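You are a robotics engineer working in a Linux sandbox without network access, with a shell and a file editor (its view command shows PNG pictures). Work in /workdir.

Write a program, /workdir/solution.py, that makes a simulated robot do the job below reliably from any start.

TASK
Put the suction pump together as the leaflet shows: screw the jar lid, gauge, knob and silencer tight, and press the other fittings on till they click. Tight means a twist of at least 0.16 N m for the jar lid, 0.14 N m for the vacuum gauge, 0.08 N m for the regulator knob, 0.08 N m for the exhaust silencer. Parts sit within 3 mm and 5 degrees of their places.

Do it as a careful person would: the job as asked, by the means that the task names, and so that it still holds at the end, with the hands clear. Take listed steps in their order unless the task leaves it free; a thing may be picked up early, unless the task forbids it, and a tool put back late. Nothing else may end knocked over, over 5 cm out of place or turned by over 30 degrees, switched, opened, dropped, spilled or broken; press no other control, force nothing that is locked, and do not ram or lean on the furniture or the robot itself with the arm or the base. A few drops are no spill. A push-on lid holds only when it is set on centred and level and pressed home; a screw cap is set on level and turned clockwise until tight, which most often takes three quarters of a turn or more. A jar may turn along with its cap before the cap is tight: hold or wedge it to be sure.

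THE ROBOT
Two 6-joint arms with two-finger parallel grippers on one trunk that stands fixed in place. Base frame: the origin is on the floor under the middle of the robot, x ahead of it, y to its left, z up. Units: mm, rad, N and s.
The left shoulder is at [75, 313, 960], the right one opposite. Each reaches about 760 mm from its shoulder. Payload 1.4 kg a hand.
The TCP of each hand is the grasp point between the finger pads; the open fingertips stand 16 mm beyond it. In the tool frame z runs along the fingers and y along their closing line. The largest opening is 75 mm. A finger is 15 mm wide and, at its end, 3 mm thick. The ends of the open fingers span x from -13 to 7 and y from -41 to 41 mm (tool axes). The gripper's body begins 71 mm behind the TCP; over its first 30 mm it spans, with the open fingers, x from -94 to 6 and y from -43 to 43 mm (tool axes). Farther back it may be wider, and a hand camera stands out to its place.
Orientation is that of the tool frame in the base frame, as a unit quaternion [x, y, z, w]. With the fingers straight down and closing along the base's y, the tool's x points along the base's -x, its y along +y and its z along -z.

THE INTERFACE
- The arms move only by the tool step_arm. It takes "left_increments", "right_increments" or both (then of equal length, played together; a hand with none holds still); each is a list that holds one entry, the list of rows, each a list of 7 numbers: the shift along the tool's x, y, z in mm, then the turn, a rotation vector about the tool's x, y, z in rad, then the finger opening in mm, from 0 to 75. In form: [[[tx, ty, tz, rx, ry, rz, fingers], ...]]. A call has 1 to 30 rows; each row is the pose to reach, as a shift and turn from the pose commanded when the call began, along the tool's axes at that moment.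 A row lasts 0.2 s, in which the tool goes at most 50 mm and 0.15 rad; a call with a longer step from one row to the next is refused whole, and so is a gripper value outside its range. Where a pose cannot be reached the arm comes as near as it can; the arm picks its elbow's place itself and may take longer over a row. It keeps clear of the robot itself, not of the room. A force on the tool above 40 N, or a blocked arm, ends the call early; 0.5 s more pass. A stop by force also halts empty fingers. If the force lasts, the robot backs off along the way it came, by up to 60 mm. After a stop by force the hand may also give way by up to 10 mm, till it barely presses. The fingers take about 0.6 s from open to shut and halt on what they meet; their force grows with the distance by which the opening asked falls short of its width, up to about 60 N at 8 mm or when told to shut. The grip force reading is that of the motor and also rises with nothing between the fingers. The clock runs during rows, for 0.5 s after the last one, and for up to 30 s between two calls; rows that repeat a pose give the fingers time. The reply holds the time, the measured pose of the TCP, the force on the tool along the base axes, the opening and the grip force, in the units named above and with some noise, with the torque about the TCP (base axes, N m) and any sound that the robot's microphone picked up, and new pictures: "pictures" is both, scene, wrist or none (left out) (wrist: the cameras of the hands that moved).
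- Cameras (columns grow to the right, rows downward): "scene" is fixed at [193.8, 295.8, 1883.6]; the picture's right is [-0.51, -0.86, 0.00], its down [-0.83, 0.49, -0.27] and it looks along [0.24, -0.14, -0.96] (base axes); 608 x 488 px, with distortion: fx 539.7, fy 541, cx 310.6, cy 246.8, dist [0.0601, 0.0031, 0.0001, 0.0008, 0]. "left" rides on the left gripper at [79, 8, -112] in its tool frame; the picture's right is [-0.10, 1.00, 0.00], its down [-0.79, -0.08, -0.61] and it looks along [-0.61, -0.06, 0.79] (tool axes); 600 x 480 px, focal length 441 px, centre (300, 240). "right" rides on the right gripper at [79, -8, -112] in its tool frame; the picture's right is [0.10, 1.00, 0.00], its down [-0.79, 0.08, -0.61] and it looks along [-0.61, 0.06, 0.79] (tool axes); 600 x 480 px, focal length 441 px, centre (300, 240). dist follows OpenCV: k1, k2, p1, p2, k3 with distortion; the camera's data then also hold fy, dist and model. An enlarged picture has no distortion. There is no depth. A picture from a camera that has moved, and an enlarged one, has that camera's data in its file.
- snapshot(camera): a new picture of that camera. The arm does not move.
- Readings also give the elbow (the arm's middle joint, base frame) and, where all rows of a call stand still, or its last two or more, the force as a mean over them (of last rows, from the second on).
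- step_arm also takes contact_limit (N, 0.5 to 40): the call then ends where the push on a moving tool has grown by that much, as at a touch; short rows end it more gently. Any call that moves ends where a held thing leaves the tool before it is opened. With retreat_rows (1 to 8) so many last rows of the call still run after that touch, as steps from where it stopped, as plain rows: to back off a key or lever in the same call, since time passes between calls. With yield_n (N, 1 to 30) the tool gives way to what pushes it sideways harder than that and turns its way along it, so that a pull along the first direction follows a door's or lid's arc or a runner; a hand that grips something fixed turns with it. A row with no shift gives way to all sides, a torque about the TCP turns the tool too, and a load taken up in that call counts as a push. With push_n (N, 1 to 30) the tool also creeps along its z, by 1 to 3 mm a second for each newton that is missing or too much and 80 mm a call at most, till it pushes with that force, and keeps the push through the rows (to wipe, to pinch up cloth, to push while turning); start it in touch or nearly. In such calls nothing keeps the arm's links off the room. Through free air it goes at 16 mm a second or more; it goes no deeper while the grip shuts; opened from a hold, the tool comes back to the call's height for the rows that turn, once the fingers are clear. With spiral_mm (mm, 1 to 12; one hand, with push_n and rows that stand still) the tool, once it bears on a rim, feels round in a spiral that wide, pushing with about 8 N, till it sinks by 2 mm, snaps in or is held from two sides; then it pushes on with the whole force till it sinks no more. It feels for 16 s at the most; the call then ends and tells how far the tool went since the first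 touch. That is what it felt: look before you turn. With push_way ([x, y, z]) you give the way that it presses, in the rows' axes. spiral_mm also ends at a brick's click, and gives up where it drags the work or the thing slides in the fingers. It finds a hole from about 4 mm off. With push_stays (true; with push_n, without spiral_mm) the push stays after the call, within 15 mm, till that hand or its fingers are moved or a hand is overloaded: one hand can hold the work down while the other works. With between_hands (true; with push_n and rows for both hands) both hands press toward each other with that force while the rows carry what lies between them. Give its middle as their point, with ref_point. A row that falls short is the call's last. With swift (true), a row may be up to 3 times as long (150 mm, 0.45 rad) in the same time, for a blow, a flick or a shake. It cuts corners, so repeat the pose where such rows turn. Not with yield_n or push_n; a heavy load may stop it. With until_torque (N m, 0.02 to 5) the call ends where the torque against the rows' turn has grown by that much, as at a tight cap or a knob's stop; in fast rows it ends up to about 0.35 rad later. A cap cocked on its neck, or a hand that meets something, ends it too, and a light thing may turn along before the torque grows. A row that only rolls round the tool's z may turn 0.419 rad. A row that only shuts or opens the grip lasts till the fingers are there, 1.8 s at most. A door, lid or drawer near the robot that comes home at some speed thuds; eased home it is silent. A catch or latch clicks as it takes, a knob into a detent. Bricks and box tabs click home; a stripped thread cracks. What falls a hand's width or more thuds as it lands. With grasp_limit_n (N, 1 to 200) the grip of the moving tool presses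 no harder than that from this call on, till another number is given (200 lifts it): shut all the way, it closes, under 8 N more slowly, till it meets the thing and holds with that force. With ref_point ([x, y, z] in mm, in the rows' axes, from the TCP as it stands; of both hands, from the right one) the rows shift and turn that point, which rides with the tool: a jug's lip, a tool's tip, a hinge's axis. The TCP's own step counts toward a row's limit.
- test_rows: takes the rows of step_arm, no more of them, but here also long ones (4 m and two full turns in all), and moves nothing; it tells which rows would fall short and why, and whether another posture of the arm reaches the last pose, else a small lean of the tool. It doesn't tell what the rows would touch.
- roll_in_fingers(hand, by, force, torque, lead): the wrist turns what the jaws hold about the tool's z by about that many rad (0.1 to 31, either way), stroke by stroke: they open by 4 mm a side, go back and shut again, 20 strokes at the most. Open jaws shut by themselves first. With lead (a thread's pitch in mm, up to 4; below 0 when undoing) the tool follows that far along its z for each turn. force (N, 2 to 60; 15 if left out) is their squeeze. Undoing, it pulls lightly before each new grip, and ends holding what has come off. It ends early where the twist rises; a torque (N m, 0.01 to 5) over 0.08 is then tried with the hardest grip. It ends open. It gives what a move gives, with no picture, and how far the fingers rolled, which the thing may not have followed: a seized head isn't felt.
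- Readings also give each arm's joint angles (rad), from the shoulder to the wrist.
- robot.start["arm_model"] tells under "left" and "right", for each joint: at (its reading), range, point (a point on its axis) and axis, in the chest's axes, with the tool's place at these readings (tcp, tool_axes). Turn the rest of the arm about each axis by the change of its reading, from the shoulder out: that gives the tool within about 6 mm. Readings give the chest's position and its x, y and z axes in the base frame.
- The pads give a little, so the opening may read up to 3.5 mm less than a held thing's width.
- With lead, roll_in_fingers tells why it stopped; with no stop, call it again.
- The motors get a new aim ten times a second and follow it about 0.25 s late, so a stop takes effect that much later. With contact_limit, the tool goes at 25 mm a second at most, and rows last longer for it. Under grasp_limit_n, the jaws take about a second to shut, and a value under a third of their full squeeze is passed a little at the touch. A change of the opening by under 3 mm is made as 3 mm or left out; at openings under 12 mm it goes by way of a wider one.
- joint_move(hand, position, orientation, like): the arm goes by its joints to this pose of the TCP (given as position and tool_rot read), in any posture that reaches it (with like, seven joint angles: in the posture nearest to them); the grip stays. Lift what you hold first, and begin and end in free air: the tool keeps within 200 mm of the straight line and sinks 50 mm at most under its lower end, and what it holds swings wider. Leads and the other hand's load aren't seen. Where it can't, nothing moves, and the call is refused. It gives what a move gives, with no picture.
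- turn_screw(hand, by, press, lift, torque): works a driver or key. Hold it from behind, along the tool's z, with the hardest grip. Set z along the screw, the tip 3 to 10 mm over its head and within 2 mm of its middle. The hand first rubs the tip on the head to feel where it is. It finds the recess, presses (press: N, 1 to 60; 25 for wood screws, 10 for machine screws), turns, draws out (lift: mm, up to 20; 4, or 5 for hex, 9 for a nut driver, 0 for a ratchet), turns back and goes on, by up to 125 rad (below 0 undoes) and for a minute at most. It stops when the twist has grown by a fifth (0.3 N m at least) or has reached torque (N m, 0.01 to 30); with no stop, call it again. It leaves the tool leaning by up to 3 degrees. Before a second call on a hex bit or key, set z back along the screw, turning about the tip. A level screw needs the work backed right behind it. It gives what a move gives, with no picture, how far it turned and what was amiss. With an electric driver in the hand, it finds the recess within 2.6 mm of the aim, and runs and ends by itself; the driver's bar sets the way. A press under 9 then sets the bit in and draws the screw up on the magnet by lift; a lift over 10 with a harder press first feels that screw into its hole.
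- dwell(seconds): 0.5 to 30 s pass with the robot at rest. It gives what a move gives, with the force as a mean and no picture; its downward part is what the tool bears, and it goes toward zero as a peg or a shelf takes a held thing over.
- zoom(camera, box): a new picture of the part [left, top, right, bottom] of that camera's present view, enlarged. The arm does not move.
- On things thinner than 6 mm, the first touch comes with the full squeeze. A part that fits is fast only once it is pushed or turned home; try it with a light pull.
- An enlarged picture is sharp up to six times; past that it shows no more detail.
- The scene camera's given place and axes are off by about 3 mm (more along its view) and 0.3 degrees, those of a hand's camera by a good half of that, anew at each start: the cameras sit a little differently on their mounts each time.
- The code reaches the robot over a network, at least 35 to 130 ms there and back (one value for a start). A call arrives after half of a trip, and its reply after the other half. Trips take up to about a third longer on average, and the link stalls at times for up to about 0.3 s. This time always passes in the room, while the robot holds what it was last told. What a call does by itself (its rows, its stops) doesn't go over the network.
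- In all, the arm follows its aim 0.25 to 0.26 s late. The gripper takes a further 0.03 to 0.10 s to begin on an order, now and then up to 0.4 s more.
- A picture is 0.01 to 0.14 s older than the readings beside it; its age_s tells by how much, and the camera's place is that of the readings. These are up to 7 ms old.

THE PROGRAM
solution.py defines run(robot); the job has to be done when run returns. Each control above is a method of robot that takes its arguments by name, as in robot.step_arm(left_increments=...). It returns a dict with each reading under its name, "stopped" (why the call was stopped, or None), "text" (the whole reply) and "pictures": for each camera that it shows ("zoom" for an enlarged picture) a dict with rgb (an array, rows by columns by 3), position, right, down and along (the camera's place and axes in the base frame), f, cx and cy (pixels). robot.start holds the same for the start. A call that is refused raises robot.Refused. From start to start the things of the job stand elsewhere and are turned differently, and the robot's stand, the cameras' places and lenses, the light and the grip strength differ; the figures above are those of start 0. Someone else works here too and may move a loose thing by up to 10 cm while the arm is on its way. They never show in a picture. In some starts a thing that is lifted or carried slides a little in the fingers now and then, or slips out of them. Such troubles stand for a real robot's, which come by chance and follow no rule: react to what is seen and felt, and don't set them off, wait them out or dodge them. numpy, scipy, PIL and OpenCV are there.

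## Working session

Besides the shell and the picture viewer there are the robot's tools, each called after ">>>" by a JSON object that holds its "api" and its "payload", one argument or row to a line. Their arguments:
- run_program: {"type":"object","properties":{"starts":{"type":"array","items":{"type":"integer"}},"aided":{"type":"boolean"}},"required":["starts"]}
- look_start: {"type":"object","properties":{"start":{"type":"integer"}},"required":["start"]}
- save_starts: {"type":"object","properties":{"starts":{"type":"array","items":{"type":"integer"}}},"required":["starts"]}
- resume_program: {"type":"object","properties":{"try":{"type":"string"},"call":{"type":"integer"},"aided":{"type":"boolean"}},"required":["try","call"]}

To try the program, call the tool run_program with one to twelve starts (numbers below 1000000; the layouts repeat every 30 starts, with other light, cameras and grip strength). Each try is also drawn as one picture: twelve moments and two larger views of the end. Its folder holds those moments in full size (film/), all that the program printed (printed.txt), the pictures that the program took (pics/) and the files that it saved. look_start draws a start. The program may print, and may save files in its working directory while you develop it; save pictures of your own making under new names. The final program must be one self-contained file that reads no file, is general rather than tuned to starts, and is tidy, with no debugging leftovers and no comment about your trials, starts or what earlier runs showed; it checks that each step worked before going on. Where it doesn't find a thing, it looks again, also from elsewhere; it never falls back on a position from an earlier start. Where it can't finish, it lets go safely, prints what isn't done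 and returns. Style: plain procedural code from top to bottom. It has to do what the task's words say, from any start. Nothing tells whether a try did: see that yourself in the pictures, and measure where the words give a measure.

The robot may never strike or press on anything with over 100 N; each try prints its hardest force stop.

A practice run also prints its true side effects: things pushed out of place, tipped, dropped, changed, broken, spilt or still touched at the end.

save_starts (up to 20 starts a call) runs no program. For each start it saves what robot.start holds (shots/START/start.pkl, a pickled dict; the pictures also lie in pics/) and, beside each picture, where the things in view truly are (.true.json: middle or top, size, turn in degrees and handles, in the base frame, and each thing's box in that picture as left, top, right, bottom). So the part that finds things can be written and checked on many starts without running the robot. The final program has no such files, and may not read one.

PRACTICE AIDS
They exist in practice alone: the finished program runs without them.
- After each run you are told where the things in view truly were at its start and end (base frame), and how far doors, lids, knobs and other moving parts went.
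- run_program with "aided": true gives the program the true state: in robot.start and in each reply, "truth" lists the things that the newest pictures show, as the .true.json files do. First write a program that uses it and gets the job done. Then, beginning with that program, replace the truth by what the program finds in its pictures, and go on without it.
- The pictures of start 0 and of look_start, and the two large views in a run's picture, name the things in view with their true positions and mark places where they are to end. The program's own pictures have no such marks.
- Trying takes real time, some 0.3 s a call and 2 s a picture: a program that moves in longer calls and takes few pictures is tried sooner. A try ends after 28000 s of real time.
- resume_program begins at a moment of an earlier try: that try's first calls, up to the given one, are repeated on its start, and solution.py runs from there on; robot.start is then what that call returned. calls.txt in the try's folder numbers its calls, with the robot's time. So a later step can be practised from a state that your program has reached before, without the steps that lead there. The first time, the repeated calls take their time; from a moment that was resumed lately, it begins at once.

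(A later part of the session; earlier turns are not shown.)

```bash
cd /workdir && cat src/g_hands.py
```

```text
# ---------------------------------------------------------------- looking closely

IN_HAND = (1, 0.3, 1, 0.006, 0.02, 0.006)
SLID = (8, 0.5, 8, 0.03, 0.3, 0.03)
OFFERED = (5, 5, 5, 0.02, 0.02, 0.02)
SEATED = (1, 1, 3, 0.02, 0.02, 0.05)
TURNING = FIXED[:5] + (0.1,)


def anchors():
    """The things whose places are sure, with how far each may still be off."""
    fitted = {name: TURNING if name == "lid" else FIXED for name in world["fitted"]}
    return {**dict.fromkeys(LANDMARKS, SETTLED), **fitted}


def refit(name, view, spread, wider):
    """Fits a thing to a view near where it was, or farther off if that is clearly better."""
    was = pose_of(name)
    near = best_of(name, [was], [view], spread, MEDIUM)
    kept = dict(world["things"][name])
    far = best_of(name, [was], [view], wider, WIDE)
    if far < max(near + 0.1, KINDS[name]["proof"]):
        world["things"][name] = kept


def doubt(name):
    """Calls for a search for a thing that doesn't show, unless one has just borne its place out."""
    place = middle_of(name)
    if length(world["doubted"].get(name, 0) - place) > 8:
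        world["doubted"][name] = world["lost"][name] = place
        raise Setback(f"the {name} doesn't show where it was")


def look(hand):
    """Takes a picture, and corrects by it the pose of the arm and of what it holds."""
    view = snap(hand)
    if held_by(hand):
        refit(held_by(hand), view, IN_HAND, SLID)
    pump = pose_of("pump")
    support = fit([view], anchors(), SCATTERED)
    shares, counts = np.array([support[name] for name in ["pump"] + world["fitted"]]).T
    if counts.sum() > 100 and shares @ counts < 0.2 * counts.sum():
        put("pump", pump)
        doubt("pump")
    arms[hand]["error"] = view["error"]
    return view


def look_round(place):
    """Pictures of whatever is at a place from several sides, by the hand that is busy or else the nearer one."""
    hand, views = min(HANDS, key=lambda each: 0 if held_by(each) else length(shoulder(each) - place)), []
    column = np.array([[(*place[:2], floor_height(place) + height, 5)] for height in range(30, 220, 10)])
    point = column[np.argmax(clearance(column) > 0), 0, :3]
    clear_away(OTHER[hand])
    for _ in range(4):
        look_from_elsewhere(hand, point, views, None if held_by(hand) else 75, 260)
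    return views


def settle(views, moved):
    """Fits views to the pump and the trays, finding anew any that isn't where it was. Returns whether the pump shows well."""
    for name, (share, count) in fit(copies(views), dict.fromkeys(LANDMARKS, FIXED)).items():
        if name == moved or (count > 100 and share < 0.7 * KINDS[name]["proof"]):
            poses = [T for T in guesses(name, views)[:3]
                     if name == "pump" or length(difference(T, pose_of(name)) * (1, 1, 1, 0, 0, 100)) < 150]
            best_of(name, [pose_of(name)] + poses, views, STANDING, WIDEST)
    share, count = fit(views, anchors())["pump"]
    return share * count > KINDS["pump"]["proof"] * max(count, 300)


def find_again(name, views):
    """Searches views for a lost part, first at its seat. Returns whether it was found."""
    work, seat = JOBS[name], seat_poses(name)[0]
    put(name, seat)
    near = best_views(views, middle_of(name), 4)
    poses = [shifted(seat, work[height] * UP) for height in ("rest", "entry")]
    if len(near) > 1 and best_of(name, poses, near, TUMBLED, WIDE[1:]) > KINDS[name]["proof"] + 0.08:
        if length(offset_of(name)[:2]) < 15:
            return True
    return find(name, views, fallen=True)


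def turns_up(name, views):
    pump_shows = settle(views, name)
    return find_again(name, views) if name in PARTS else pump_shows


def search(name):
    """Looks for a thing round the place where it was last, and then all over the table."""
    place = world["lost"].pop(name, None)
    if name in PARTS:
        world["things"].pop(name, None)
    world["unseen top"] = TABLE_Z + (100 if name in PARTS else 190)
    try:
        views = [] if place is None else look_round(place)
        if views and turns_up(name, views):
            return
        for hand in HANDS:
            clear_away(OTHER[hand])
            views += scan(hand)
        turns_up(name, views)
    finally:
        world["unseen top"] = TABLE_Z - 60


# ---------------------------------------------------------------- fine moves

LANDING = np.array([0.002, 0.004, 0.004, 0.003, 0.003, 0.003])


def trim(hand, goal, point, weights):
    """Brings the tool nearer to a goal pose with as few joints as will do, while friction holds the others."""
    arm, offset, stuck = arms[hand], pose(None, apply(inverse(goal), point)), np.zeros(6)
    weights = np.array(weights)
    for _ in range(4):
        here, before = tool_pose(arm), arm["q"]
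        miss = weights * difference(goal @ offset, here @ offset)
        effects = weights[:, None] * jacobian(hand, true_joints(hand), offset[:3, 3])
        options = [(miss @ miss - 0.6, None)]
        for count in (1, 2, 3, 4):
            for joints in map(list, combinations(range(6), count)):
                step = np.zeros(6)
                step[joints] = np.linalg.lstsq(effects[:, joints], miss, rcond=None)[0]
                options.append((((effects @ step - miss) ** 2).sum() + ((effects * LANDING)[:, joints] ** 2).sum() / 2, step))
        step = min(options, key=lambda option: option[0])[1]
        if step is None:
            return
        lead = np.sign(step) * (1 + 0.25 * np.maximum(stuck * np.sign(step), 0))
        drive(hand, [holding(hand, before + step, lead)] * 2)
        stuck += np.sign(step) * (np.abs(arm["q"] - before) < 0.4 * np.abs(step))


def bear(hand, force):
    """Makes the arm, where it is, push down with a force."""
    arm = arms[hand]
    arm["push"] = -force * UP
    goal = holding(hand, arm["q"])
    drive(hand, np.vstack([np.linspace(arm["command"], goal, 4)[1:], goal]))


def clear_away(hand):
    if length(true_joints(hand) - PARKED) > 0.3:
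        travel(hand, PARKED, rest=0)


# ---------------------------------------------------------------- taking and letting go


def roomy_opening(T, name, width, slack):
    """The widest useful opening at which the fingers keep clear of other things."""
    openings = np.minimum(width + np.linspace(slack, 10, 4), 75)
    balls = np.array([carried(T, hand_balls(opening)) for opening in openings])
    gaps = clearance(balls + (0, 0, 9, 0), [name], 5) + clearance(balls, [name], 0)
    return float(openings[np.argmax(gaps + openings / 12)])


def approach(hand, name, index):
    """Brings the open hand to just short of a grasp, and looks."""
    goal, place = pose_of(name) @ grasps_of(name)[index], JOBS[name]["holds"][index[0]]
    slack = 14 if parent_of(name) in HANDS else place["slack"]
    travel(hand, joints_at(hand, backed(goal)), roomy_opening(goal, name, place["width"], slack))
    return look(hand)


def take(hand, name, index):
    """Closes a hand, which has approached a part, on it; a little farther back if the fingers catch more than that."""
    arm, grasp, place = arms[hand], grasps_of(name)[index], JOBS[name]["holds"][index[0]]
    goal, wide = pose_of(name) @ grasp, arm["grip"]
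    goal = backed(goal, np.clip(-0.5 - clearance(carried(goal, hand_balls(wide)), [name]), 0, SHALLOWER))
    glide(hand, [backed(goal, 30), goal])
    if length(difference(goal, tool_pose(arm))[:3]) > 12:
        raise Setback("something is in the hand's way")
    for back in (0, 2, 4):
        if back:
            set_grip(hand, wide)
        trim(hand, backed(goal, back), apply(goal, PAD), (0.6, 0.6, 1.2 if name == "ball" else 0.6, 20, 20, 20))
        held = inverse(tool_pose(arm)) @ pose_of(name)
        set_grip(hand, 0, JOBS[name]["squeeze"])
        if arm["opening"] < place["width"] + 2.4:
            break
    if not -5 < arm["opening"] - place["width"] < 2.4:
        raise Setback(f"the fingers closed to {arm['opening']:.0f} mm, which isn't its width")
    centre = apply(held, place["frame"][:3, 3])
    squared = pose(swing(held[:3, :3] @ grasp[:3, 1], np.array([0, 1.0, 0])), centre * (1, 0, 1))
    put(name, squared @ shifted(held, -centre), hand)
    arm["hold"] = place


def withdraw(hand):
    """Backs the hand off, or lifts it if it holds something, as far as it gains room by that."""
    T = tool_pose(arms[hand])
    ways = np.array([shifted(T, way * UP) if held_by(hand) else backed(T, way) for way in (60, 50, 40, 30, 15)])
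    ways = ways[joint_room(hand, joints_at(hand, ways)) > -0.02]
    if len(ways):
        glide(hand, [ways[np.rint(arm_clearance(hand, joints_at(hand, ways)) / 4).argmax()]], 16, rest=2)


def let_go(hand, name, slack=20):
    set_grip(hand, roomy_opening(tool_pose(arms[hand]), name, arms[hand]["opening"] + 2, slack))
    withdraw(hand)


def offset_of(name):
    """Where a part is in relation to its seat."""
    return pose_of(name)[:3, 3] - seat_poses(name)[0][:3, 3]


def leave_on_seat(hand, name, T):
    """Lets go of a part that is in its seat, turned about as pose T is."""
    seat = min(seat_poses(name), key=lambda seat: length(difference(seat, T)[3:]))
    put(name, shifted(seat, -46 * UP if name == "ball" else 0))
    pass_to(name, JOBS[name]["on"])
    world["lost"].pop(name, None)
    let_go(hand, name)


def lift(hand, height):
    """Lifts a held part by a height, and clear of its seat if it is in there; one that holds fast there is left."""
    name, T = held_by(hand), tool_pose(arms[hand])
    seated = length(offset_of(name)[:2]) < 15
    height = max(height, seated * (JOBS[name]["entry"] + 16 - offset_of(name)[2]))
    glide(hand, [shifted(T, height * UP)], rest=int(seated))
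    if seated and tool_pose(arms[hand])[2, 3] - T[2, 3] < 0.4 * height:
        bear(hand, 0)
        leave_on_seat(hand, name, pose_of(name))
        raise Setback("it holds fast in its seat")


def pick(name):
    """Picks a loose part up, after a last look at it."""
    hand, index, world["change"] = choose_grasp(name)
    clear_away(OTHER[hand])
    view = approach(hand, name, index)
    was, place = pose_of(name), middle_of(name)
    if best_of(name, [was], [view], RESTING, WIDE[1:]) < 0.7 * KINDS[name]["proof"]:
        put(name, was)
        doubt(name)
    if length(middle_of(name) - place) > 8:
        raise Setback("it has shifted")
    world["doubted"].pop(name, None)
    take(hand, name, index)
    lift(hand, 45)


def hand_over(hand, name, index, T):
    """Holds a part out at pose T, where the other hand takes it with a grasp."""
    travel(hand, joints_at(hand, T @ grasp_on(name)))
    look(hand)
    view = approach(OTHER[hand], name, index)
    held = dict(world["things"][name])
    best_of(name, [pose_of(name)], [view], OFFERED, WIDE)
    try:
        take(OTHER[hand], name, index)
    except Setback:
        world["things"][name] = held
        raise
    let_go(hand, name, 10)


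def set_down(hand, name, T):
    """Sets a held part down at pose T."""
    travel(hand, joints_at(hand, shifted(T, 35 * UP) @ grasp_on(name)))
    look(hand)
    goal = T @ grasp_on(name)
    glide(hand, [shifted(goal, 8 * UP)], rest=0)
    glide(hand, [shifted(goal, -2 * UP)], 4)
    put(name, resting_pose(name, T[:3, :3], middle_of(name)))
    let_go(hand, name)


def change_grasp(hand, name):
    """Passes a part that can't be fitted as it is held to the other hand, or stands it where it can be taken anew."""
    seats = {each: seat_costs(each, name) for each in HANDS}
    for way in sorted(CHANGES, key=lambda way: way != world["change"]):
        plan = plan_change(way, hand, name, grasp_on(name), arms[hand]["hold"]["width"], seats)
        if plan:
            world["change"] = None
            index, T = plan
            return set_down(hand, name, T) if index is None else hand_over(hand, name, index, T)
    lay_aside(hand, name)


def lay_aside(hand, name):
    """Lays a held part on a free place."""
    grasp = grasp_on(name)
    T = plan_setting_down(hand, name, grasp, arms[hand]["opening"], ways_to_rest(name, grasp)[0])
    if T is None:
        raise Setback("there is no free place for it")
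    set_down(hand, name, T)


def tow_pump():
    """Pulls the pump a little nearer by one of its sockets or studs, and finds it anew."""
    hand, index, way = plan_towing()
    clear_away(OTHER[hand])
    approach(hand, "pump", index)
    T = pose_of("pump")
    take(hand, "pump", index)
    put("pump", T)
    world["lost"]["pump"] = middle_of("pump")
    begun, hinges, _ = chain(hand, true_joints(hand))
    arms[hand]["push"] = 20 * unit(hinges[3] - begun[:3, 3])
    glide(hand, [shifted(tool_pose(arms[hand]), 1.15 * way)], 3)
    bear(hand, 0)
    put("pump", shifted(T, (forward(hand, true_joints(hand)) - begun)[:3, 3] * (1, 1, 0)))
    let_go(hand, "pump")
    search("pump")


# ---------------------------------------------------------------- putting on

# The growth of torque (N m) that means tight, and the squeeze times width (N mm) that makes the pads slip at about twice that.
TIGHT, TWIST = 0.3, 1250


def tool_over(name, seat, height, yaw=0.0):
    return shifted(seat_poses(name)[seat], height * UP) @ pose(rot_z(yaw)) @ grasp_on(name)


def clicked():
    return "snap" in world["heard"]


def lower(hand, name, seat, height, aside, pace):
    """Lets a held part down to a height over its seat, with a little twist to and fro if a sliding fit sticks."""
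    glide(hand, [shifted(tool_over(name, seat, height), aside)], pace)
    if JOBS[name]["way"] == "set" and offset_of(name)[2] > height + 8:
        glide(hand, [shifted(tool_over(name, seat, height, yaw), aside) for yaw in (0.07, -0.07, 0)], 5)


def lead_in(hand, name, seat, aside):
    """Holds a part just over its seat, looks, and lets it down gently. Returns whether it went in."""
    way, entry, rest = (JOBS[name][key] for key in ("way", "entry", "rest"))
    glide(hand, [tool_over(name, seat, entry + 16), tool_over(name, seat, entry + 5)], rest=2)
    look(hand)
    keyed = KINDS[name]["period"] and way != "screw"
    goal = shifted(tool_over(name, seat, entry + 5), aside)
    trim(hand, goal, pose_of(name)[:3, 3], (1.3, 1.3, 0.2, 35, 35, 55 if keyed else 1))
    if way == "set":
        lower(hand, name, seat, entry - 16, aside, 4)
        if offset_of(name)[2] > entry - 5:
            return False
    lower(hand, name, seat, rest - 4, aside, 7 if way == "set" else 4)
    return length(offset_of(name)[:2]) < 8 and offset_of(name)[2] < max(entry + 1, rest + 2)


def press_home(hand, name):
    """Pushes a part down; one that clicks harder and harder until it does. Returns whether it went home."""
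    clicks = JOBS[name]["way"] == "press"
    if clicks:
        set_grip(hand, 0)
    forces = np.minimum((7, 14, 20, 25, 30, 34, 38) if clicks else (7, 12), hardest_push(hand, true_joints(hand)))
    for force in np.unique(forces):
        if not clicked():
            bear(hand, force)
        if not 0.5 * force - 5 < arms[hand]["force"][2] < 33:
            break
    bear(hand, 0)
    return clicked() if clicks else abs(offset_of(name)[2]) < 4


def turn(hand, name, T, angles, pace, rest=0, **options):
    """Takes the tool round a part's seat, through angles counted clockwise from pose T. Returns whether torque stopped it."""
    centre = pose(None, seat_poses(name)[0][:3, 3])
    poses = centre @ pose(rot_z(-angles)) @ inverse(centre) @ T
    return drive(hand, commands_along(hand, joints_at(hand, poses), pace, rest), **options)


def start_thread(hand, name, seat):
    """Turns a part on to its thread under a light push. Returns whether it then withstands a light pull."""
    arm, T = arms[hand], shifted(tool_over(name, seat, 0), offset_of(name))
    costs = pose_costs(hand, seat_poses(name) @ grasp_on(name), arm["opening"], [name], 2)
    arm["push"] = -4 * UP
    turn(hand, name, T, np.linspace(0.05, STEP * np.clip(stroke_lengths(costs)[seat], 1, 3), 8), 25, until_torque=TIGHT)
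    arm["push"] = 0 * UP
    if JOBS[name]["on"] == "pump":
        T = tool_pose(arm)
        glide(hand, [shifted(T, 9 * UP)], 5)
        if tool_pose(arm)[2, 3] - T[2, 3] > 5:
            return False
    bear(hand, 0)
    return True


def insert(hand, name, seat):
    """Lets a part into its seat and presses it home or starts its thread; if that fails, again a little to the side."""
    way = JOBS[name]["way"]
    for k in range(5):
        aside = rot_z(2.4 * k) @ (np.sqrt(max(k - 1, 0)), 0, 0)
        if lead_in(hand, name, seat, aside) or clicked():
            if way == "lay" or (start_thread(hand, name, seat) if way == "screw" else press_home(hand, name)):
                return
        if way == "screw" or k == 4:
            lift(hand, 22)
    world["change"] = CHANGES[0]
    raise Setback("it doesn't go in")


def put_on(hand, name, seat):
    """Brings a held part to its seat, puts it in and lets it go. One that has clicked or dropped in counts as put on."""
    work = JOBS[name]
    travel(hand, joints_at(hand, tool_over(name, seat, work["entry"] + 22)))
    look(hand)
    world["heard"] = ""
    try:
        insert(hand, name, seat)
    except Setback:
        if not clicked() and (held_by(hand) or work["way"] in ("screw", "press")):
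            raise
    leave_on_seat(hand, name, seat_poses(name)[seat])


def tighten(name):
    """Screws a started part down stroke by stroke, until two strokes running end at the torque of a tight thread."""
    hand, index, angle = plan_strokes(name)
    arm, width = arms[hand], JOBS[name]["holds"][0]["width"]
    clear_away(OTHER[hand])
    approach(hand, name, index)
    T, wide, stops = shifted(pose_of(name), 2.5 * UP) @ grasps_of(name)[index], min(width + 18, 75), 0
    glide(hand, [backed(T, 30), T])
    for _ in range(int(9 * 2 * np.pi / angle)):
        set_grip(hand, 0, TWIST / width)
        if abs(arm["opening"] - width) > 5:
            lose(name)
            raise Setback("it has come off its thread")
        stopped = turn(hand, name, T, np.linspace(0.05, angle, 30), 25 if stops else 42, until_torque=TIGHT)
        stops = stops + 1 if stopped else 0
        if stops == 2:
            let_go(hand, name)
            return hand
        set_grip(hand, wide)
        reached = angle / 2 - wrapped(heading(tool_pose(arm) @ inverse(T)) + angle / 2)
        turn(hand, name, T, np.linspace(reached, 0, 30), 70, rest=1, swift=True)
    raise Setback("it doesn't get tight")
```

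```bash
cd /workdir && cat src/d_motion.py
```

```text
# ---------------------------------------------------------------- reach and clearance

TRUNK = np.array([block(165, 435, 790, 890), drum(145, 0, 880), drum(60, 880, 1900), drum(65, 880, 990, 60, 300),
                  drum(65, 880, 990, 60, -300)])


class Setback(Exception):
    """A step didn't go as planned."""


def attempt(what, step, *arguments):
    """Runs a step, and tells of a setback in it. Returns whether there was none."""
    try:
        step(*arguments)
    except (Setback, world["robot"].Refused) as setback:
        print(f"{what}: {setback}")
        return False
    return True


def true_joints(hand):
    return arms[hand]["q"] + joint_error(arms[hand])


def joints_at(hand, T):
    """The true joint angles for a tool pose or a stack of them."""
    return joints_for(hand, inverse(root_error(hand)) @ T)


def joint_room(hand, q):
    """How far true joint angles stay from the limits and from a stretched elbow; negative if out of reach."""
    read = q - arms[hand]["calibration"][OFFSET]
    room = np.minimum(read - JOINT_LOW, JOINT_HIGH - read).min(-1)
    return np.nan_to_num(np.minimum(room, (read[..., 2] - 0.53) / 2) - 0.03, nan=-1)


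def finger_balls():
    """Balls (x, y, z, radius) that fill the finger on the +y side when the hand is shut."""
    sections, balls = np.array(FINGER), []
    for z in (14.5, 11, 7, 2, -4, -11, -19, -28, -38, -49, -58):
        front, back, inner, outer = (np.interp(z, sections[:, 0], sections[:, k]) for k in (1, 2, 3, 4))
        r = max((outer - inner) / 2 + 0.3, 1.5)
        count = int((front - back - 2 * r) / (4 + r)) + 2
        balls += [(x, inner + r, z, r) for x in np.linspace(back + r - 2, front - r, count)]
    return np.array(balls)


FINGER_BALLS = finger_balls()
BODY_BALLS = np.array([(x, y, -79, 14) for x in np.linspace(-88, -5, 5) for y in np.linspace(-32, 32, 4)]
                      + [(-44, 0, z, 34) for z in (-112, -140, -166)] + [(x, 0, -118, 16) for x in (0, 22, 44, 62)]
                      + [(86, y, -121, 21) for y in (-7, 7)], float)


def hand_balls(opening):
    finger = FINGER_BALLS + (0, opening / 2, 0, 0)
    return np.vstack([finger, finger * (1, -1, 1, 1), BODY_BALLS])


def part_balls(name, T):
    """Points on the skin of a part at pose T, as balls of no size."""
    solid = SHAPES[name]
    skin = np.vstack([solid["a"] + (solid["b"] - solid["a"]) * share for share in np.linspace(0, 1, 10)])
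    skin = skin[np.unique(np.rint(skin / max(5, solid["radius"] / 6)), axis=0, return_index=True)[1]]
    return np.c_[apply(T, skin), np.zeros(len(skin))]


def carried(T, balls):
    points = apply(T, balls[:, :3])
    return np.concatenate([points, np.broadcast_to(balls[:, 3:], points.shape[:-1] + (1,))], -1)


def arm_balls(hand, q, at_tool):
    """Balls that fill an arm and the given balls at its tool, for true joint angles or a stack of them."""
    T, hinges, axes = chain(hand, q)
    centres = [hinges[..., k, :] + (hinges[..., k + 1, :] - hinges[..., k, :]) * share
               for k, shares in ((1, (0.5, 0.75, 1)), (2, (0.2, 0.4, 0.6, 0.8, 1))) for share in shares]
    centres += [hinges[..., 4, :] + axes[..., 4, :] * side for side in (-45, 45)]
    links = apply(root_error(hand), np.stack(centres, -2))
    links = np.concatenate([links, np.full(links.shape[:-1] + (1,), 45.0)], -1)
    return np.concatenate([links, carried(root_error(hand) @ T, at_tool)], -2)


def bulk_distance(bulk, points):
    beyond = np.abs(points[..., None, :] - bulk[:, :3]) - bulk[:, 3:6]
    x, y, z = beyond[..., 0] + bulk[:, 6], beyond[..., 1] + bulk[:, 6], beyond[..., 2]
    flat = np.hypot(np.maximum(x, 0), np.maximum(y, 0)) + np.minimum(np.maximum(x, y), 0) - bulk[:, 6]
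    return (np.hypot(np.maximum(flat, 0), np.maximum(z, 0)) + np.minimum(np.maximum(flat, z), 0)).min(-1)


def gap_to(balls, name, T, most=60.0):
    """The least distance of each set of balls from a thing at pose T, or most if that is less."""
    solid = SHAPES[name]
    local = apply(inverse(T), balls[..., :3])
    near = (np.abs(local - solid["middle"]) < solid["corners"].max(0) - solid["middle"] + most + balls[..., 3:]).all(-1)
    gaps = np.full(near.shape, float(most))
    gaps[near] = bulk_distance(solid["bulk"], local[near]) - balls[near][:, 3]
    return np.minimum(gaps.min(-1), most)


def clearance(balls, without=(), most=60.0):
    """The least distance of each set of balls from the table, the wall on its left and the things on it."""
    gaps = np.minimum((np.minimum(balls[..., 2] - TABLE_Z, world["wall"] - balls[..., 1]) - balls[..., 3]).min(-1), most)
    for name in world["things"]:
        if name not in without and parent_of(name) not in HANDS:
            gaps = np.minimum(gaps, gap_to(balls, name, pose_of(name), most))
    return gaps


def trunk_gap(balls):
    """How far an arm's balls keep from the robot's trunk, from the forearm on."""
    return (bulk_distance(TRUNK, balls[..., 4::2, :3]) - balls[..., 4::2, 3]).min(-1)


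def gap_between(balls, others):
    squares = (balls[..., :3] ** 2).sum(-1)[..., None] + (others[:, :3] ** 2).sum(-1) - 2 * balls[..., :3] @ others[:, :3].T
    return (np.sqrt(np.maximum(squares, 0)) - balls[..., 3:] - others[:, 3]).min((-1, -2))


def held_by(hand):
    return next((name for name in world["things"] if parent_of(name) == hand), None)


def lose(name):
    """Forgets a part that is no longer where it was, but for the place to look first."""
    world["lost"][name] = middle_of(name)
    del world["things"][name]


def laden_balls(hand):
    """The hand as it is, with what it holds."""
    name, balls = held_by(hand), hand_balls(arms[hand]["opening"])
    return np.vstack([balls, part_balls(name, world["things"][name]["pose"])]) if name else balls


def arm_clearance(hand, q):
    """Each posture's distance from things, from the trunk and from the other arm."""
    balls = arm_balls(hand, q, laden_balls(hand))
    other = arm_balls(OTHER[hand], true_joints(OTHER[hand]), laden_balls(OTHER[hand])[::2])
    unseen = (balls[..., 2] - balls[..., 3]).min(-1) - world["unseen top"]
    return np.minimum.reduce([clearance(balls), gap_between(balls, other), trunk_gap(balls) + 15, unseen])


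# ---------------------------------------------------------------- moving the arms

STIFFNESS = np.array([80.0, 80, 80, 10, 10, 10])
FRICTION = np.array([[-0.006, -0.028, -0.02, -0.014, -0.012, -0.011], [0.006, 0.021, 0.011, 0.014, 0.012, 0.011]])
DRAG = np.array([0.3, 0.3, 0.3, 0.75, 0.75, 0.75])
SWEEP = np.array([20, 20, 16, 9, 7, 5])
PARKED = np.array([-0.9, -0.15, 1.8, 1.4, np.pi / 2, 0.0])


def take_in(reply):
    for hand, arm in arms.items():
        q = np.delete(reply[hand + "_joint angles"], 2)
        levers = jacobian(hand, q)[:3]
        q += levers.T @ np.linalg.solve(levers @ levers.T + 4e4 * np.eye(3), reply[hand + "_position"] - forward(hand, q)[:3, 3])
        arm["lag"] = np.clip(arm["lag"] + (q - arm.get("q", q)) / 0.004, -1, 1)
        arm.update(q=q, levers=weight_levers(hand, q), opening=reply[hand + "_opening"],
                   force=np.array(reply.get(hand + "_mean force", reply[hand + "_wrist_force"])))
    world["heard"] += " ".join(line for line in reply["text"].splitlines() if line.startswith("heard"))
    return reply


def rest_here(hand):
    """Makes the arm's present pose its commanded one."""
    arm = arms[hand]
    q = np.clip(arm["q"], JOINT_LOW + 0.01, JOINT_HIGH - 0.01)
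    T = forward(hand, q)
    arm.update(command=q, push=np.zeros(3))
    try:
        take_in(world["robot"].joint_move(hand=hand, position=T[:3, 3].tolist(), like=np.insert(q, 2, 0).tolist(),
                                          orientation=Rotation.from_matrix(T[:3, :3]).as_quat().tolist()))
    except world["robot"].Refused as refusal:
        print(f"The {hand} arm keeps its last command: {refusal}")


def strides(hand, path):
    """The size of each step between joint vectors: the tool's shift in mm, or what its or a joint's turn is worth."""
    T = forward(hand, path)
    turns = rot_vector(T[1:, :3, :3] @ np.swapaxes(T[:-1, :3, :3], 1, 2))
    return np.maximum.reduce([np.linalg.norm(np.diff(T[:, :3, 3], axis=0), axis=1), 310 * np.linalg.norm(turns, axis=1),
                              200 * np.abs(np.diff(path, axis=0)).max(1)])


def drive(hand, commands, opening=None, **options):
    """Sends the motors through joint commands, one row each unless a step is too long; half-way the opening may change.

    Returns whether a torque limit among the options ended the move.
    """
    arm = arms[hand]
    path = np.vstack([arm["command"], np.clip(commands, JOINT_LOW + (0, 0, 0.3, 0, 0, 0) + 0.005, JOINT_HIGH - 0.005)])
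    counts = (strides(hand, path) / (115 if options.get("swift") else 45)).astype(int) + 1
    path = np.vstack([np.linspace(a, b, n + 1)[1:] for a, b, n in zip(path, path[1:], counts)])
    grips = np.full(len(path), float(arm["grip"]))
    if opening is not None:
        arm["grip"] = grips[len(path) // 2:] = opening
    for piece in np.array_split(np.arange(len(path)), (len(path) + 29) // 30):
        steps = inverse(forward(hand, arm["command"])) @ forward(hand, path[piece])
        rows = np.c_[steps[:, :3, 3], rot_vector(steps[:, :3, :3]), grips[piece]]
        reply = take_in(world["robot"].step_arm(**{hand + "_increments": [rows.tolist()]}, **options))
        arm["command"], stopped = path[piece[-1]], reply["stopped"]
        if stopped:
            for each in HANDS:
                rest_here(each)
            if "left the tool" in stopped and held_by(hand):
                lose(held_by(hand))
            if "torque" not in stopped:
                raise Setback(f"the {hand} arm was {stopped}")
            return True
        if "out of reach" in reply["text"]:
            rest_here(hand)
    return False


def holding(hand, q, lead=0):
    """The command under which an arm at q keeps up its push and is about to turn each joint back (-1) or on (1)."""
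    back, on = arms[hand]["friction"]
    load = jacobian(hand, q + joint_error(arms[hand]), PAD)[:3].T @ arms[hand]["push"] / 1000 / STIFFNESS
    return q + load + (on + back) / 2 + (on - back) / 2 * lead


def commands_along(hand, path, pace, rest):
    """Commands that follow true joint angles at pace mm a row, leading each joint by its friction and drag."""
    arm = arms[hand]
    if joint_room(hand, path).min() < -0.15:
        raise Setback(f"the way is out of the {hand} arm's reach")
    path = np.vstack([arm["q"], path - joint_error(arm)])
    path = np.vstack([path[0]] + [np.linspace(a, b, 7)[1:] for a, b in zip(path, path[1:])])
    clock = np.r_[0, np.cumsum(strides(hand, path) / pace + 1e-9)]
    speed = np.r_[0.5, np.ones(int(clock[-1])), 0.6, 0.2]
    times = np.r_[0, np.cumsum(speed)] / speed.sum() * clock[-1]
    path = np.stack([np.interp(times, clock, column) for column in path.T], 1)
    rates = np.gradient(np.vstack([path, path[-1]]), axis=0)
    lead, commands = np.zeros(6), []
    for k in range(1, len(path)):
        lead = np.clip(lead + (path[k] - path[k - 1]) / 0.002, -1, 1)
        commands.append(holding(hand, path[k], lead) + DRAG * rates[k])
    arm["lead"] = lead
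    return commands + [holding(hand, path[-1], lead)] * rest


def glide(hand, poses, pace=12.0, rest=1):
    """Moves the tool along straight lines through the poses."""
    path, here = [], tool_pose(arms[hand])
    for T in poses:
        step = difference(T, here)
        count = int(max(length(step[:3]) / 8, length(step[3:]) / 0.05)) + 1
        path += [nudged(here, step * (k + 1) / count) for k in range(count)]
        here = T
    drive(hand, commands_along(hand, joints_at(hand, np.array(path)), pace, rest))


def is_free(hand, a, b, ends):
    """Whether the way from one posture to another keeps 28 mm clear, or near a route's ends as clear as these are."""
    path = np.linspace(a, b, int(np.abs(b - a) @ SWEEP) + 3)
    for part in (path[1::5], path):
        places = forward(hand, part)[:, :3, 3]
        needed = np.minimum(28, np.min([gap - 2 + 0.2 * np.linalg.norm(places - end, axis=1) for end, gap in ends], 0))
        if (arm_clearance(hand, part) < needed).any():
            return False
    return not held_by(hand) or places[:, 0].min() > min(260, *(end[0] - 10 for end, _ in ends))


def route(hand, goal):
    """Joint waypoints to a goal, from two trees of free ways that grow about the straight one until they meet."""
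    start, random = true_joints(hand), world["random"]
    ends = [(forward(hand, q)[:3, 3], arm_clearance(hand, q)) for q in (start, goal)]
    if is_free(hand, start, goal, ends):
        return [goal]
    trees = [[[start]], [[goal]]]
    for attempt in range(1600):
        aside = random.normal(size=6) * (0.4, 0.4, 0.5, 0.6, 0.5, 0.4) - (0, 0.4, 0, 0, 0, 0)
        aim = np.clip(start + (goal - start) * random.uniform() + (0.1 + attempt / 700) * aside, JOINT_LOW + 0.12, JOINT_HIGH - 0.12)
        ways = [min(tree, key=lambda way: np.abs(way[-1] - aim) @ SWEEP) for tree in trees]
        grown, other = ways[attempt % 2], ways[1 - attempt % 2]
        via = grown[-1] + (aim - grown[-1]) * random.uniform(0.2, 1)
        if joint_room(hand, via) > 0 and is_free(hand, grown[-1], via, ends):
            trees[attempt % 2].append(grown + [via])
            if is_free(hand, via, other[-1], ends):
                return shortened(hand, ways[0] + [via] + ways[1][::-1], ends)
    raise Setback(f"no free way for the {hand} arm")


def shortened(hand, way, ends):
    """The waypoints after the first that can't be left out."""
    if len(way) == 1:
        return []
    farthest = next(k for k in range(len(way) - 1, 0, -1) if k == 1 or is_free(hand, way[0], way[k], ends))
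    return [way[farthest]] + shortened(hand, way[farthest:], ends)


def travel(hand, goal, opening=None, rest=2):
    """Brings an arm to true joint angles round what is in the way, and learns its friction from where it stops."""
    arm = arms[hand]
    arm["opening"] = max(arm["opening"], opening or 0)
    path = np.array(route(hand, goal))
    arm["error"] = np.zeros(6)
    drive(hand, commands_along(hand, path, 38, rest), opening)
    if np.abs(true_joints(hand) - goal).max() > 0.1:
        raise Setback(f"the {hand} arm didn't get where it was sent")
    surprise = np.clip(arm["command"] - arm["q"] - arm["friction"], -0.015, 0.015)
    arm["friction"] += 0.1 * rest * (arm["lead"] == [[-1], [1]]) * surprise


def set_grip(hand, opening, force=200):
    arms[hand]["grip"] = opening
    drive(hand, [arms[hand]["command"]], grasp_limit_n=force)


def snap(hand):
    return make_view(hand, world["robot"].snapshot(camera=hand)["pictures"][hand])


def begin(robot):
    world.update(robot=robot, things={}, fitted=[], lost={}, doubted={}, change=None, heard="", wall=630, random=np.random.default_rng(0))
    world["unseen top"] = TABLE_Z + 160
    for hand in HANDS:
        arms[hand] = {"hand": hand, "calibration": np.zeros(len(CALIBRATION_SPREAD)), "gain": np.ones(3, np.float32),
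                      "error": np.zeros(6), "lag": np.zeros(6), "friction": FRICTION.copy(), "grip": 75}
    take_in(robot.start)
    for hand in HANDS:
        rest_here(hand)
```

```bash
cd /workdir && cat src/f_plan.py
```

```text
# ---------------------------------------------------------------- how each part is held and where it goes

ANY, SQUARE, ACROSS = tuple(range(24)), (0, 6, 12, 18), (0, 12)
STEP = np.pi / 12
SHALLOWER = 3
CHANGES = ("hand over", "set down", "hand over and back")
LEANS = np.radians((-150, -130, -110, -90, -70, -50, -33, -22, -11, 0, 10, 20, 30, 40, 48, 55, 63, 75, 90, 110, 130, 150, 180))


def hold(at, width, sides=ANY, cost=0.0, slack=26):
    """A place for the pads by which a part can be fitted, with the azimuths (in steps) that suit it."""
    return {"frame": pose(None, at), "width": width, "sides": list(sides), "cost": cost, "final": True, "slack": slack}


def spare(at, width, sides=ANY, cost=0.0, rolled=False):
    """A hold that is only good for moving a part; rolled, the fingers close along its axis."""
    return {**hold(at, width, sides, cost), "frame": pose(rot_x(rolled * np.pi / 2), at), "final": False}


def job(way, on, at, entry, rest, holds, squeeze=30, stands=True):
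    """How a part is fitted, on what and where, and how far above that it first touches and comes to rest."""
    return {"way": way, "on": on, "at": np.array(at, float), "entry": entry, "rest": rest, "holds": holds, "squeeze": squeeze,
            "stands": stands}


JOBS = {
    "pump": job("tow", None, (0, 0, 0), 0, 0,
                [spare(np.add(at, 11 * UP), width, cost=3 - width / 7) for at, width in
                 ((HANDLE_SOCKETS[0], 18.4), (HANDLE_SOCKETS[1], 18.4), (FILTER_PORT, 21.4), (GAUGE_STUD, 12.2))]
                + [spare(np.add(HOLSTER_SOCKET, 18 * UP), 31.6)], 200),
    "jar": job("set", "pump", POCKET, 35, 0,
               [hold((0, 0, 70), 56, SQUARE), hold((0, 0, 95), 48, cost=1), spare((0, 0, 18), 56, SQUARE)], 25),
    "cage": job("set", "jar", (0, 0, 64), 36, 0,
                [hold((0, 0, 48), 24, slack=12), spare((0, 0, 10), 24), spare((0, 0, 22), 24), spare((0, 0, 36), 48)], 20),
    "ball": job("lay", "cage", (0, 0, 49), 1, 3, [hold((0, 0, 13), 14)], 15),
    "gasket": job("lay", "cage", (0, 0, 38), 10, 7, [hold((0, 0, 5.5), 47)], 5),
    "lid": job("screw", "jar", (0, 0, 89.6), 17.5, 4, [hold((0, 0, 15), 58), hold((0, 0, 22), 58, cost=1), spare((0, 0, 6), 58)]),
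    "silencer": job("screw", "pump", SILENCER_STUD, 11.5, 4,
                    [hold((0, 0, 30), 25), hold((0, 0, 21), 25, cost=0.5), hold((0, 0, 37), 25, cost=1.5), spare((0, 0, 4), 22),
                     spare((0, 0, 20), 40, ACROSS, 1.5, rolled=True)]),
    "knob": job("screw", "pump", KNOB_STUD, 11.5, 8,
                [hold((0, 0, 21), 28), hold((0, 0, 26), 28, cost=1.5), spare((0, 0, 3), 19.4), spare((0, 0, 16), 28)]),
    "gauge": job("screw", "pump", GAUGE_STUD, 11.5, 3,
                 [hold((0, 0, 22), 43.6), hold((0, 0, 27), 43.6, cost=1.5), spare((0, 0, 2), 22.8), spare((0, 0, 17), 43.6)]),
    "elbow": job("press", "lid", (0, -20.3, 26.3), 13.5, 8,
                 [hold((0, 0, 17), 14, (5, 6, 7, 17, 18, 19)), hold((0, 0, 23), 14, (5, 6, 7, 17, 18, 19), 1),
                  hold((0, -6.5, 19), 27, ACROSS, 1), spare((0, 0, 2), 14), spare((0, 0, 13), 26, ACROSS, 1, rolled=True),
                  spare((0, -16, 19), 8.5, cost=1, rolled=True)]),
    "filter": job("press", "pump", FILTER_PORT, 12.2, 8,
                  [hold((0, 0, 42.5), 10.8), hold((0, 0, 22), 44, cost=0.3), spare((0, 0, 3), 11.8)], stands=False),
    "holster": job("set", "pump", HOLSTER_SOCKET, 24.7, 0,
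                   [hold((0, 0, 72), 23.6), hold((0, 0, 82), 23.6, cost=0.5), spare((0, 0, 14), 23.6), spare((0, 0, 36), 23.6)]),
    "pipe": job("press", "pump", (-46.3, 0, DECK + 32), 14, 8,
                [hold((27, 0, 41.3), 11.8, ACROSS), spare((-24, 0, 41.3), 11.8, ACROSS), spare((-41.5, 0, 10), 15.4),
                 spare((41.5, 0, 10), 18)]
                + [spare((x, 0, 41.3), 11.8, ACROSS, 0.5, rolled=True) for x in (-24, 24)]),
    "wand": job("set", "holster", (0, 0, 4), 81, 0, [hold((0, 0, 109), 14.8), spare((0, 0, 80), 14.8)], stands=False),
    "handle": job("press", "pump", (45.15, 59.9, DECK), 15.1, 9,
                  [hold((0, 0, 57), 17.4, ACROSS)] + [spare((x, 0, z), 15.8) for x in (-42, 42) for z in (23, 38)]
                  + [spare((x, 0, 58), 14, ACROSS, 0.5, rolled=True) for x in (-23, 23)], stands=False),
}


def seat_poses(name):
    """The poses, alike by symmetry, in which a part may be put on."""
    base = pose_of(JOBS[name]["on"]) @ pose(None, JOBS[name]["at"])
    period = STEP if JOBS[name]["way"] == "screw" else KINDS[name]["period"] or STEP
    return base @ pose(rot_z(np.arange(0, 6.28, period)))


def grasps_of(name):
    """Tool poses in a part's frame, by hold, lean and azimuth."""
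    R = rot_z(STEP * np.arange(24)) @ rot_y(-LEANS)[:, None] @ DOWN
    return np.array([place["frame"] @ pose(R, -R @ PAD) for place in JOBS[name]["holds"]])


def grasp_on(name):
    """The tool's pose in the frame of the part that it holds."""
    return inverse(world["things"][name]["pose"])


def padded(balls):
    """The balls, with a margin round all but those of the fingers."""
    return balls + np.where(balls[..., 3:] > 12, (0, 0, 0, 4), 0)


def grasp_costs(name):
    """What each grasp costs in itself; infinite where it doesn't suit or the hand would meet the part."""
    grasps = grasps_of(name)
    costs = np.full(grasps.shape[:3], np.inf)
    for k, place in enumerate(JOBS[name]["holds"]):
        balls = carried(grasps[k][:, place["sides"]], padded(hand_balls(place["width"] + 3)))
        costs[k][:, place["sides"]] = np.where(gap_to(balls, name, np.eye(4), 2) > -1, place["cost"], np.inf)
    return costs


def backed(T, distance=40):
    return T @ pose(None, (0, 0, -distance))


def pose_costs(hand, T, width, without, leeway=0):
    """What it costs to have the tool at each pose and to back out of it; infinite where it can't, even with some leeway."""
    q = joints_at(hand, T)
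    room = np.minimum(joint_room(hand, q), joint_room(hand, joints_at(hand, backed(T)))) + leeway / 80
    low = carried(T, BODY_BALLS)
    usable = (room > 0) & ((low[..., 2] - low[..., 3]).min(-1) > TABLE_Z + 3)
    costs = np.full(room.shape, np.inf)
    if usable.any():
        T, q, balls = T[usable], q[usable], hand_balls(width + 10)
        at, behind = arm_balls(hand, q, balls), carried(backed(T), balls)
        shut = carried(T, hand_balls(width)[balls[:, 2] > 5])
        grown = np.concatenate([shut, padded(at)], -2)
        beside = np.minimum(clearance(at + (0, 0, 9, 0), without, 14), clearance(behind, without, 14)) + leeway
        downward = np.arccos(np.clip(-T[:, 2, 2], -1, 1))
        cost = (downward ** 2 + 0.4 * (q[:, 4] - np.pi / 2) ** 2 + 0.08 * q[:, 5] ** 2 + 0.05 / (room[usable] + 0.03)
                + 6 / np.maximum(beside, 1))
        costs[usable] = np.where((clearance(grown, without, 2) > -1.5 - leeway) & (beside > 2) & (trunk_gap(behind) > 3), cost, np.inf)
    return costs


def lifting_costs(hand, T, rise, leeway=0):
    """Nothing where the tool can go straight up from each pose, else infinite."""
    return np.where(joint_room(hand, joints_at(hand, shifted(T, rise * UP))) > -leeway / 80, 0, np.inf)


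def stroke_lengths(costs):
    """For each azimuth, how many steps the tool can turn clockwise from there."""
    free = np.stack([np.roll(costs, k, -1) < np.inf for k in range(13)])
    return np.maximum(np.cumprod(free, 0).sum(0) - 1, 0)


def hardest_push(hand, q):
    """The downward force at which the soft joints give so far that the arm counts as blocked."""
    effects = np.nan_to_num(jacobian(hand, q, PAD))
    return 0.67 / (np.linalg.norm((effects[..., 3:, :] * effects[..., 2:3, :] / 1000 / STIFFNESS).sum(-1), axis=-1) + 1e-9)


def blindness(hand, name, T):
    """For each tool pose at a part's seat, what it costs if the camera is lower than the seat or something is in front of it."""
    above = shifted(T, (JOBS[name]["entry"] + 5) * UP)
    sight = carried(above, np.c_[np.linspace(mount(hand)[:3, 3], PAD, 14)[:-3], np.zeros(11)])
    lower = sight[..., 0, 2] < seat_poses(name)[0][2, 3] + JOBS[name]["entry"] + 5
    return 4 * lower + 1.5 * (clearance(sight, [name], 1) < 0)


def fitting_costs(hand, name, T, width, leeway=0):
    """What it costs to fit a part with the tool at poses that are listed by azimuth along the last axis."""
    work = JOBS[name]
    lowest = shifted(T, 3 * UP) if work["way"] == "lay" else T
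    costs = pose_costs(hand, lowest, width, [name], leeway) + lifting_costs(hand, T, work["entry"] + 24, leeway)
    costs += blindness(hand, name, T)
    if work["way"] == "screw":
        costs[stroke_lengths(costs) < 1] = np.inf
    if work["way"] == "press":
        costs += ((38 if name == "pipe" else 34) / hardest_push(hand, joints_at(hand, T))) ** 10
    return costs


def seat_costs(hand, name, leeway=0):
    """What it costs to fit a part with each grasp."""
    grasps, seats = grasps_of(name), seat_poses(name)
    costs = np.full(grasps.shape[:3], np.inf)
    for k, place in enumerate(JOBS[name]["holds"]):
        if place["final"]:
            costs[k] = fitting_costs(hand, name, seats[0] @ grasps[k], place["width"], leeway)
    if name == "ball":
        return np.full(costs.shape, costs.min())
    return np.min([np.roll(costs, k, -1) for k in range(0, 24, 24 // len(seats))], 0) + grasp_costs(name)


def pick_costs(hand, name, T, leeway=0):
    """What it costs to pick a part at pose T up with each grasp, which may be a little shallower if need be."""
    grasps, costs = grasps_of(name), grasp_costs(name)
    for k, place in enumerate(JOBS[name]["holds"]):
        suits = costs[k] < np.inf
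        tools = backed(T @ grasps[k][suits], SHALLOWER)
        costs[k][suits] += pose_costs(hand, tools, place["width"], [name], leeway) + lifting_costs(hand, tools, 50, leeway)
    return costs


def all_seats_in_reach():
    """Whether every part can be fitted in its turn, even with the pump a little farther off and the elbow on the far side."""
    things = dict(world["things"])
    put("pump", shifted(pose_of("pump"), (8, 0, 0)))
    reached = True
    for name in PARTS:
        reached = reached and any(seat_costs(hand, name).min() < 9 for hand in HANDS)
        put(name, min(seat_poses(name), key=lambda T: T[0, 1]))
    world["things"] = things
    return reached


def plan_towing():
    """The hand and grasp for pulling the pump nearer along the line of the hand, and the free way that it is to go."""
    T = pose_of("pump")
    tools = T @ grasps_of("pump")
    for k, *index in cheapest(np.array([pick_costs(hand, "pump", T) - 8 * tools[..., 0, 2] for hand in HANDS]), 40):
        way = -45 * unit(tools[tuple(index)][:3, 2] * (1, 1, 0))
        if way[0] < -25 and clearance(part_balls("pump", shifted(T, way)), ["pump"]) > 3:
            return HANDS[k], tuple(index), way
    raise Setback("it can't be pulled nearer")


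def cheapest(costs, count):
    """The indices of the least finite costs, best first."""
    order = np.argsort(costs, axis=None)[:count]
    return [np.unravel_index(k, costs.shape) for k in order if costs.flat[k] < np.inf]


def best_seat(hand, name):
    """Which of a held part's seat poses suits the arm best, or None."""
    held, width = world["things"][name]["pose"], arms[hand]["opening"]
    if name == "ball":
        grasps = grasps_of(name)[0]
        for index in cheapest(fitting_costs(hand, name, seat_poses(name)[0] @ grasps, width), 1):
            R = grasps[index][:3, :3].T
            put(name, pose(R, apply(held, SHAPES[name]["middle"]) - R @ SHAPES[name]["middle"]), hand)
            return 0
    costs = fitting_costs(hand, name, seat_poses(name) @ inverse(held), width, 2)
    return costs.argmin() if arms[hand]["hold"]["final"] and costs.min() < np.inf else None


def plan_strokes(name):
    """The hand, the grasp and the angle of the longest easy stroke for screwing a started part down."""
    tools, width = pose_of(name) @ grasps_of(name)[0], JOBS[name]["holds"][0]["width"]
    costs = np.array([pose_costs(hand, tools, min(width + 8, 65), [name]) for hand in HANDS]) + grasp_costs(name)[0]
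    worst = np.maximum.accumulate([np.roll(costs, k, -1) for k in range(13)])[1:]
    for steps, k, *index in cheapest(worst + 30 / np.arange(1, 13)[:, None, None, None], 1):
        return HANDS[k], (0, *index), STEP * (steps + 1)
    raise Setback("no hand can turn it")


# ---------------------------------------------------------------- changing the grasp


def ways_to_rest(name, grasp):
    """The turns in which a held part can lie or stand, the one in which the tool comes most steeply first."""
    rests = KINDS[name]["rests"][0 if JOBS[name]["stands"] else 1:]
    spins = rot_z(np.arange(0, 6.28, KINDS[name]["period"] or STEP))
    rests = [min(R @ spins, key=lambda R: R[2] @ grasp[:3, 2]) for R in rests]
    return sorted(rests, key=lambda R: R[2] @ grasp[:3, 2])


def plan_setting_down(hand, name, grasp, width, R, seats=None):
    """A free pose in which a hand can set a part down, tilted by R, and from which it can go to its seats; or None."""
    places = world["random"].uniform((180, -450, 0), (680, 600, 0), (2500, 3))
    places = places[work_area(places, -30)]
    places[:, 2] = floor_height(places)
    reach = np.linalg.norm((SHAPES[name]["corners"] - SHAPES[name]["middle"]) @ R[:2].T, axis=1).max()
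    around = places[:, None] + np.vstack([circle(reach + 14, 16), circle(reach / 2, 6)])
    free = ((floor_height(around) == places[:, 2:]).all(1)
            & (clearance(np.concatenate([around + 7 * UP, 0 * around[..., :1]], -1), [name], 7) > 6))
    if not free.any():
        return None
    T = np.array([resting_pose(name, rot_z(world["random"].uniform(0, 2 * np.pi)) @ R, place) for place in places[free]])
    costs = pose_costs(hand, T @ grasp, width, [name]) + lifting_costs(hand, T @ grasp, 40) + np.abs(T[:, 1, 3]) / 150
    options = []
    for index in cheapest(costs, 30):
        onward = min((pick_costs(each, name, T[index]) + seats[each]).min() for each in HANDS) if seats else 0
        if onward < np.inf:
            options.append((costs[index] + onward, T[index]))
        if len(options) == 4:
            break
    return min(options, key=lambda option: option[0], default=(0, None))[1]


def room_beside(name, grasp, width, costs):
    """Adds to the costs of a second hand's grasps what the nearness of the first hand costs."""
    first = carried(grasp, np.vstack([hand_balls(width), hand_balls(width + 10)[:2 * len(FINGER_BALLS)]]))
    grasps, costs = grasps_of(name), costs.copy()
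    for k, place in enumerate(JOBS[name]["holds"]):
        costs[k][grasps[k][..., :3, 2] @ grasp[:3, 2] > 0.3] = np.inf
        usable = costs[k] < np.inf
        if usable.any():
            balls = hand_balls(place["width"] + 14)
            balls[:, 3] *= 1.4
            gaps = gap_between(carried(grasps[k][usable], balls), first)
            costs[k][usable] += np.where(gaps > 2.5, 15 / np.maximum(gaps, 1), np.inf)
    return costs


def plan_meeting(hand, grasp, second):
    """A pose in the air at which both hands reach a part with their grasps, or None."""
    random = world["random"]
    T = pose(Rotation.from_quat(random.normal(size=(6000, 4))).as_matrix(), random.uniform((300, -120, 880), (520, 120, 1150), (6000, 3)))
    tools = {hand: T @ grasp, OTHER[hand]: T @ second}
    q = {each: joints_at(each, tools[each]) for each in HANDS}
    room = np.min([joint_room(each, joints_at(each, backed(tools[each], distance))) for each in HANDS for distance in (0, 45)], 0)
    for index in cheapest(np.where(room > 0.04, T[:, 2, 3] / 1500 - np.minimum(room, 0.25), np.inf), 40):
        balls = [arm_balls(each, q[each][index], BODY_BALLS) for each in HANDS]
        gaps = [min(clearance(own), trunk_gap(own), gap_between(own[:10], other)) for own, other in (balls, balls[::-1])]
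        if min(gaps) > 35 and clearance(np.c_[T[index][None, :3, 3], 50]) > 40:
            return T[index]
    return None


def plan_handing_over(hand, name, grasp, width, seats, and_back):
    """The other hand's grasp and the part's pose for handing it over to be fitted, or to be handed back; or None."""
    costs = grasp_costs(name) + world["random"].uniform(0, 1, seats[hand].shape) if and_back else seats[OTHER[hand]]
    for index in cheapest(room_beside(name, grasp, width, costs), 8):
        second, place = grasps_of(name)[index], JOBS[name]["holds"][index[0]]
        T = plan_meeting(hand, grasp, second)
        if T is not None and (not and_back or plan_handing_over(OTHER[hand], name, second, place["width"], seats, False)):
            return index, T
    return None


def plan_change(way, hand, name, grasp, width, seats):
    """The other hand's grasp (None to set the part down) and the part's pose for one way of changing grasps, or None."""
    if way != "set down":
        return plan_handing_over(hand, name, grasp, width, seats, way == "hand over and back")
    for R in ways_to_rest(name, grasp)[:2]:
        T = plan_setting_down(hand, name, grasp, width, R, seats) if R[2] @ grasp[:3, 2] < -0.2 else None
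        if T is not None:
            return None, T
    return None


def choose_grasp(name, leeway=0):
    """The hand and grasp with which to pick a part up: one that also fits it, or else one that can be changed."""
    seats = {hand: seat_costs(hand, name, leeway / 3) for hand in HANDS}
    picks = np.array([pick_costs(hand, name, pose_of(name), leeway) for hand in HANDS])
    direct = picks + [seats[hand] for hand in HANDS]
    easiest = min(seats[hand].min() for hand in HANDS)
    if direct.min() > picks.min() + easiest + 4:
        picks += world["random"].uniform(0, 1, picks.shape)
        for way in CHANGES:
            for k, *index in cheapest(np.where(picks == picks.min(-1, keepdims=True), picks, np.inf), 6 if way == "set down" else 40):
                index = tuple(index)
                if plan_change(way, HANDS[k], name, grasps_of(name)[index], JOBS[name]["holds"][index[0]]["width"], seats):
                    return HANDS[k], index, way
    for k, *index in cheapest(direct, 1):
        return HANDS[k], tuple(index), None
    for k, *index in cheapest(picks + easiest, 1):
        return HANDS[k], tuple(index), "set down"
    if leeway < 5:
        return choose_grasp(name, leeway + 2.5)
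    lose(name)
    raise Setback("no grasp suits it")
```

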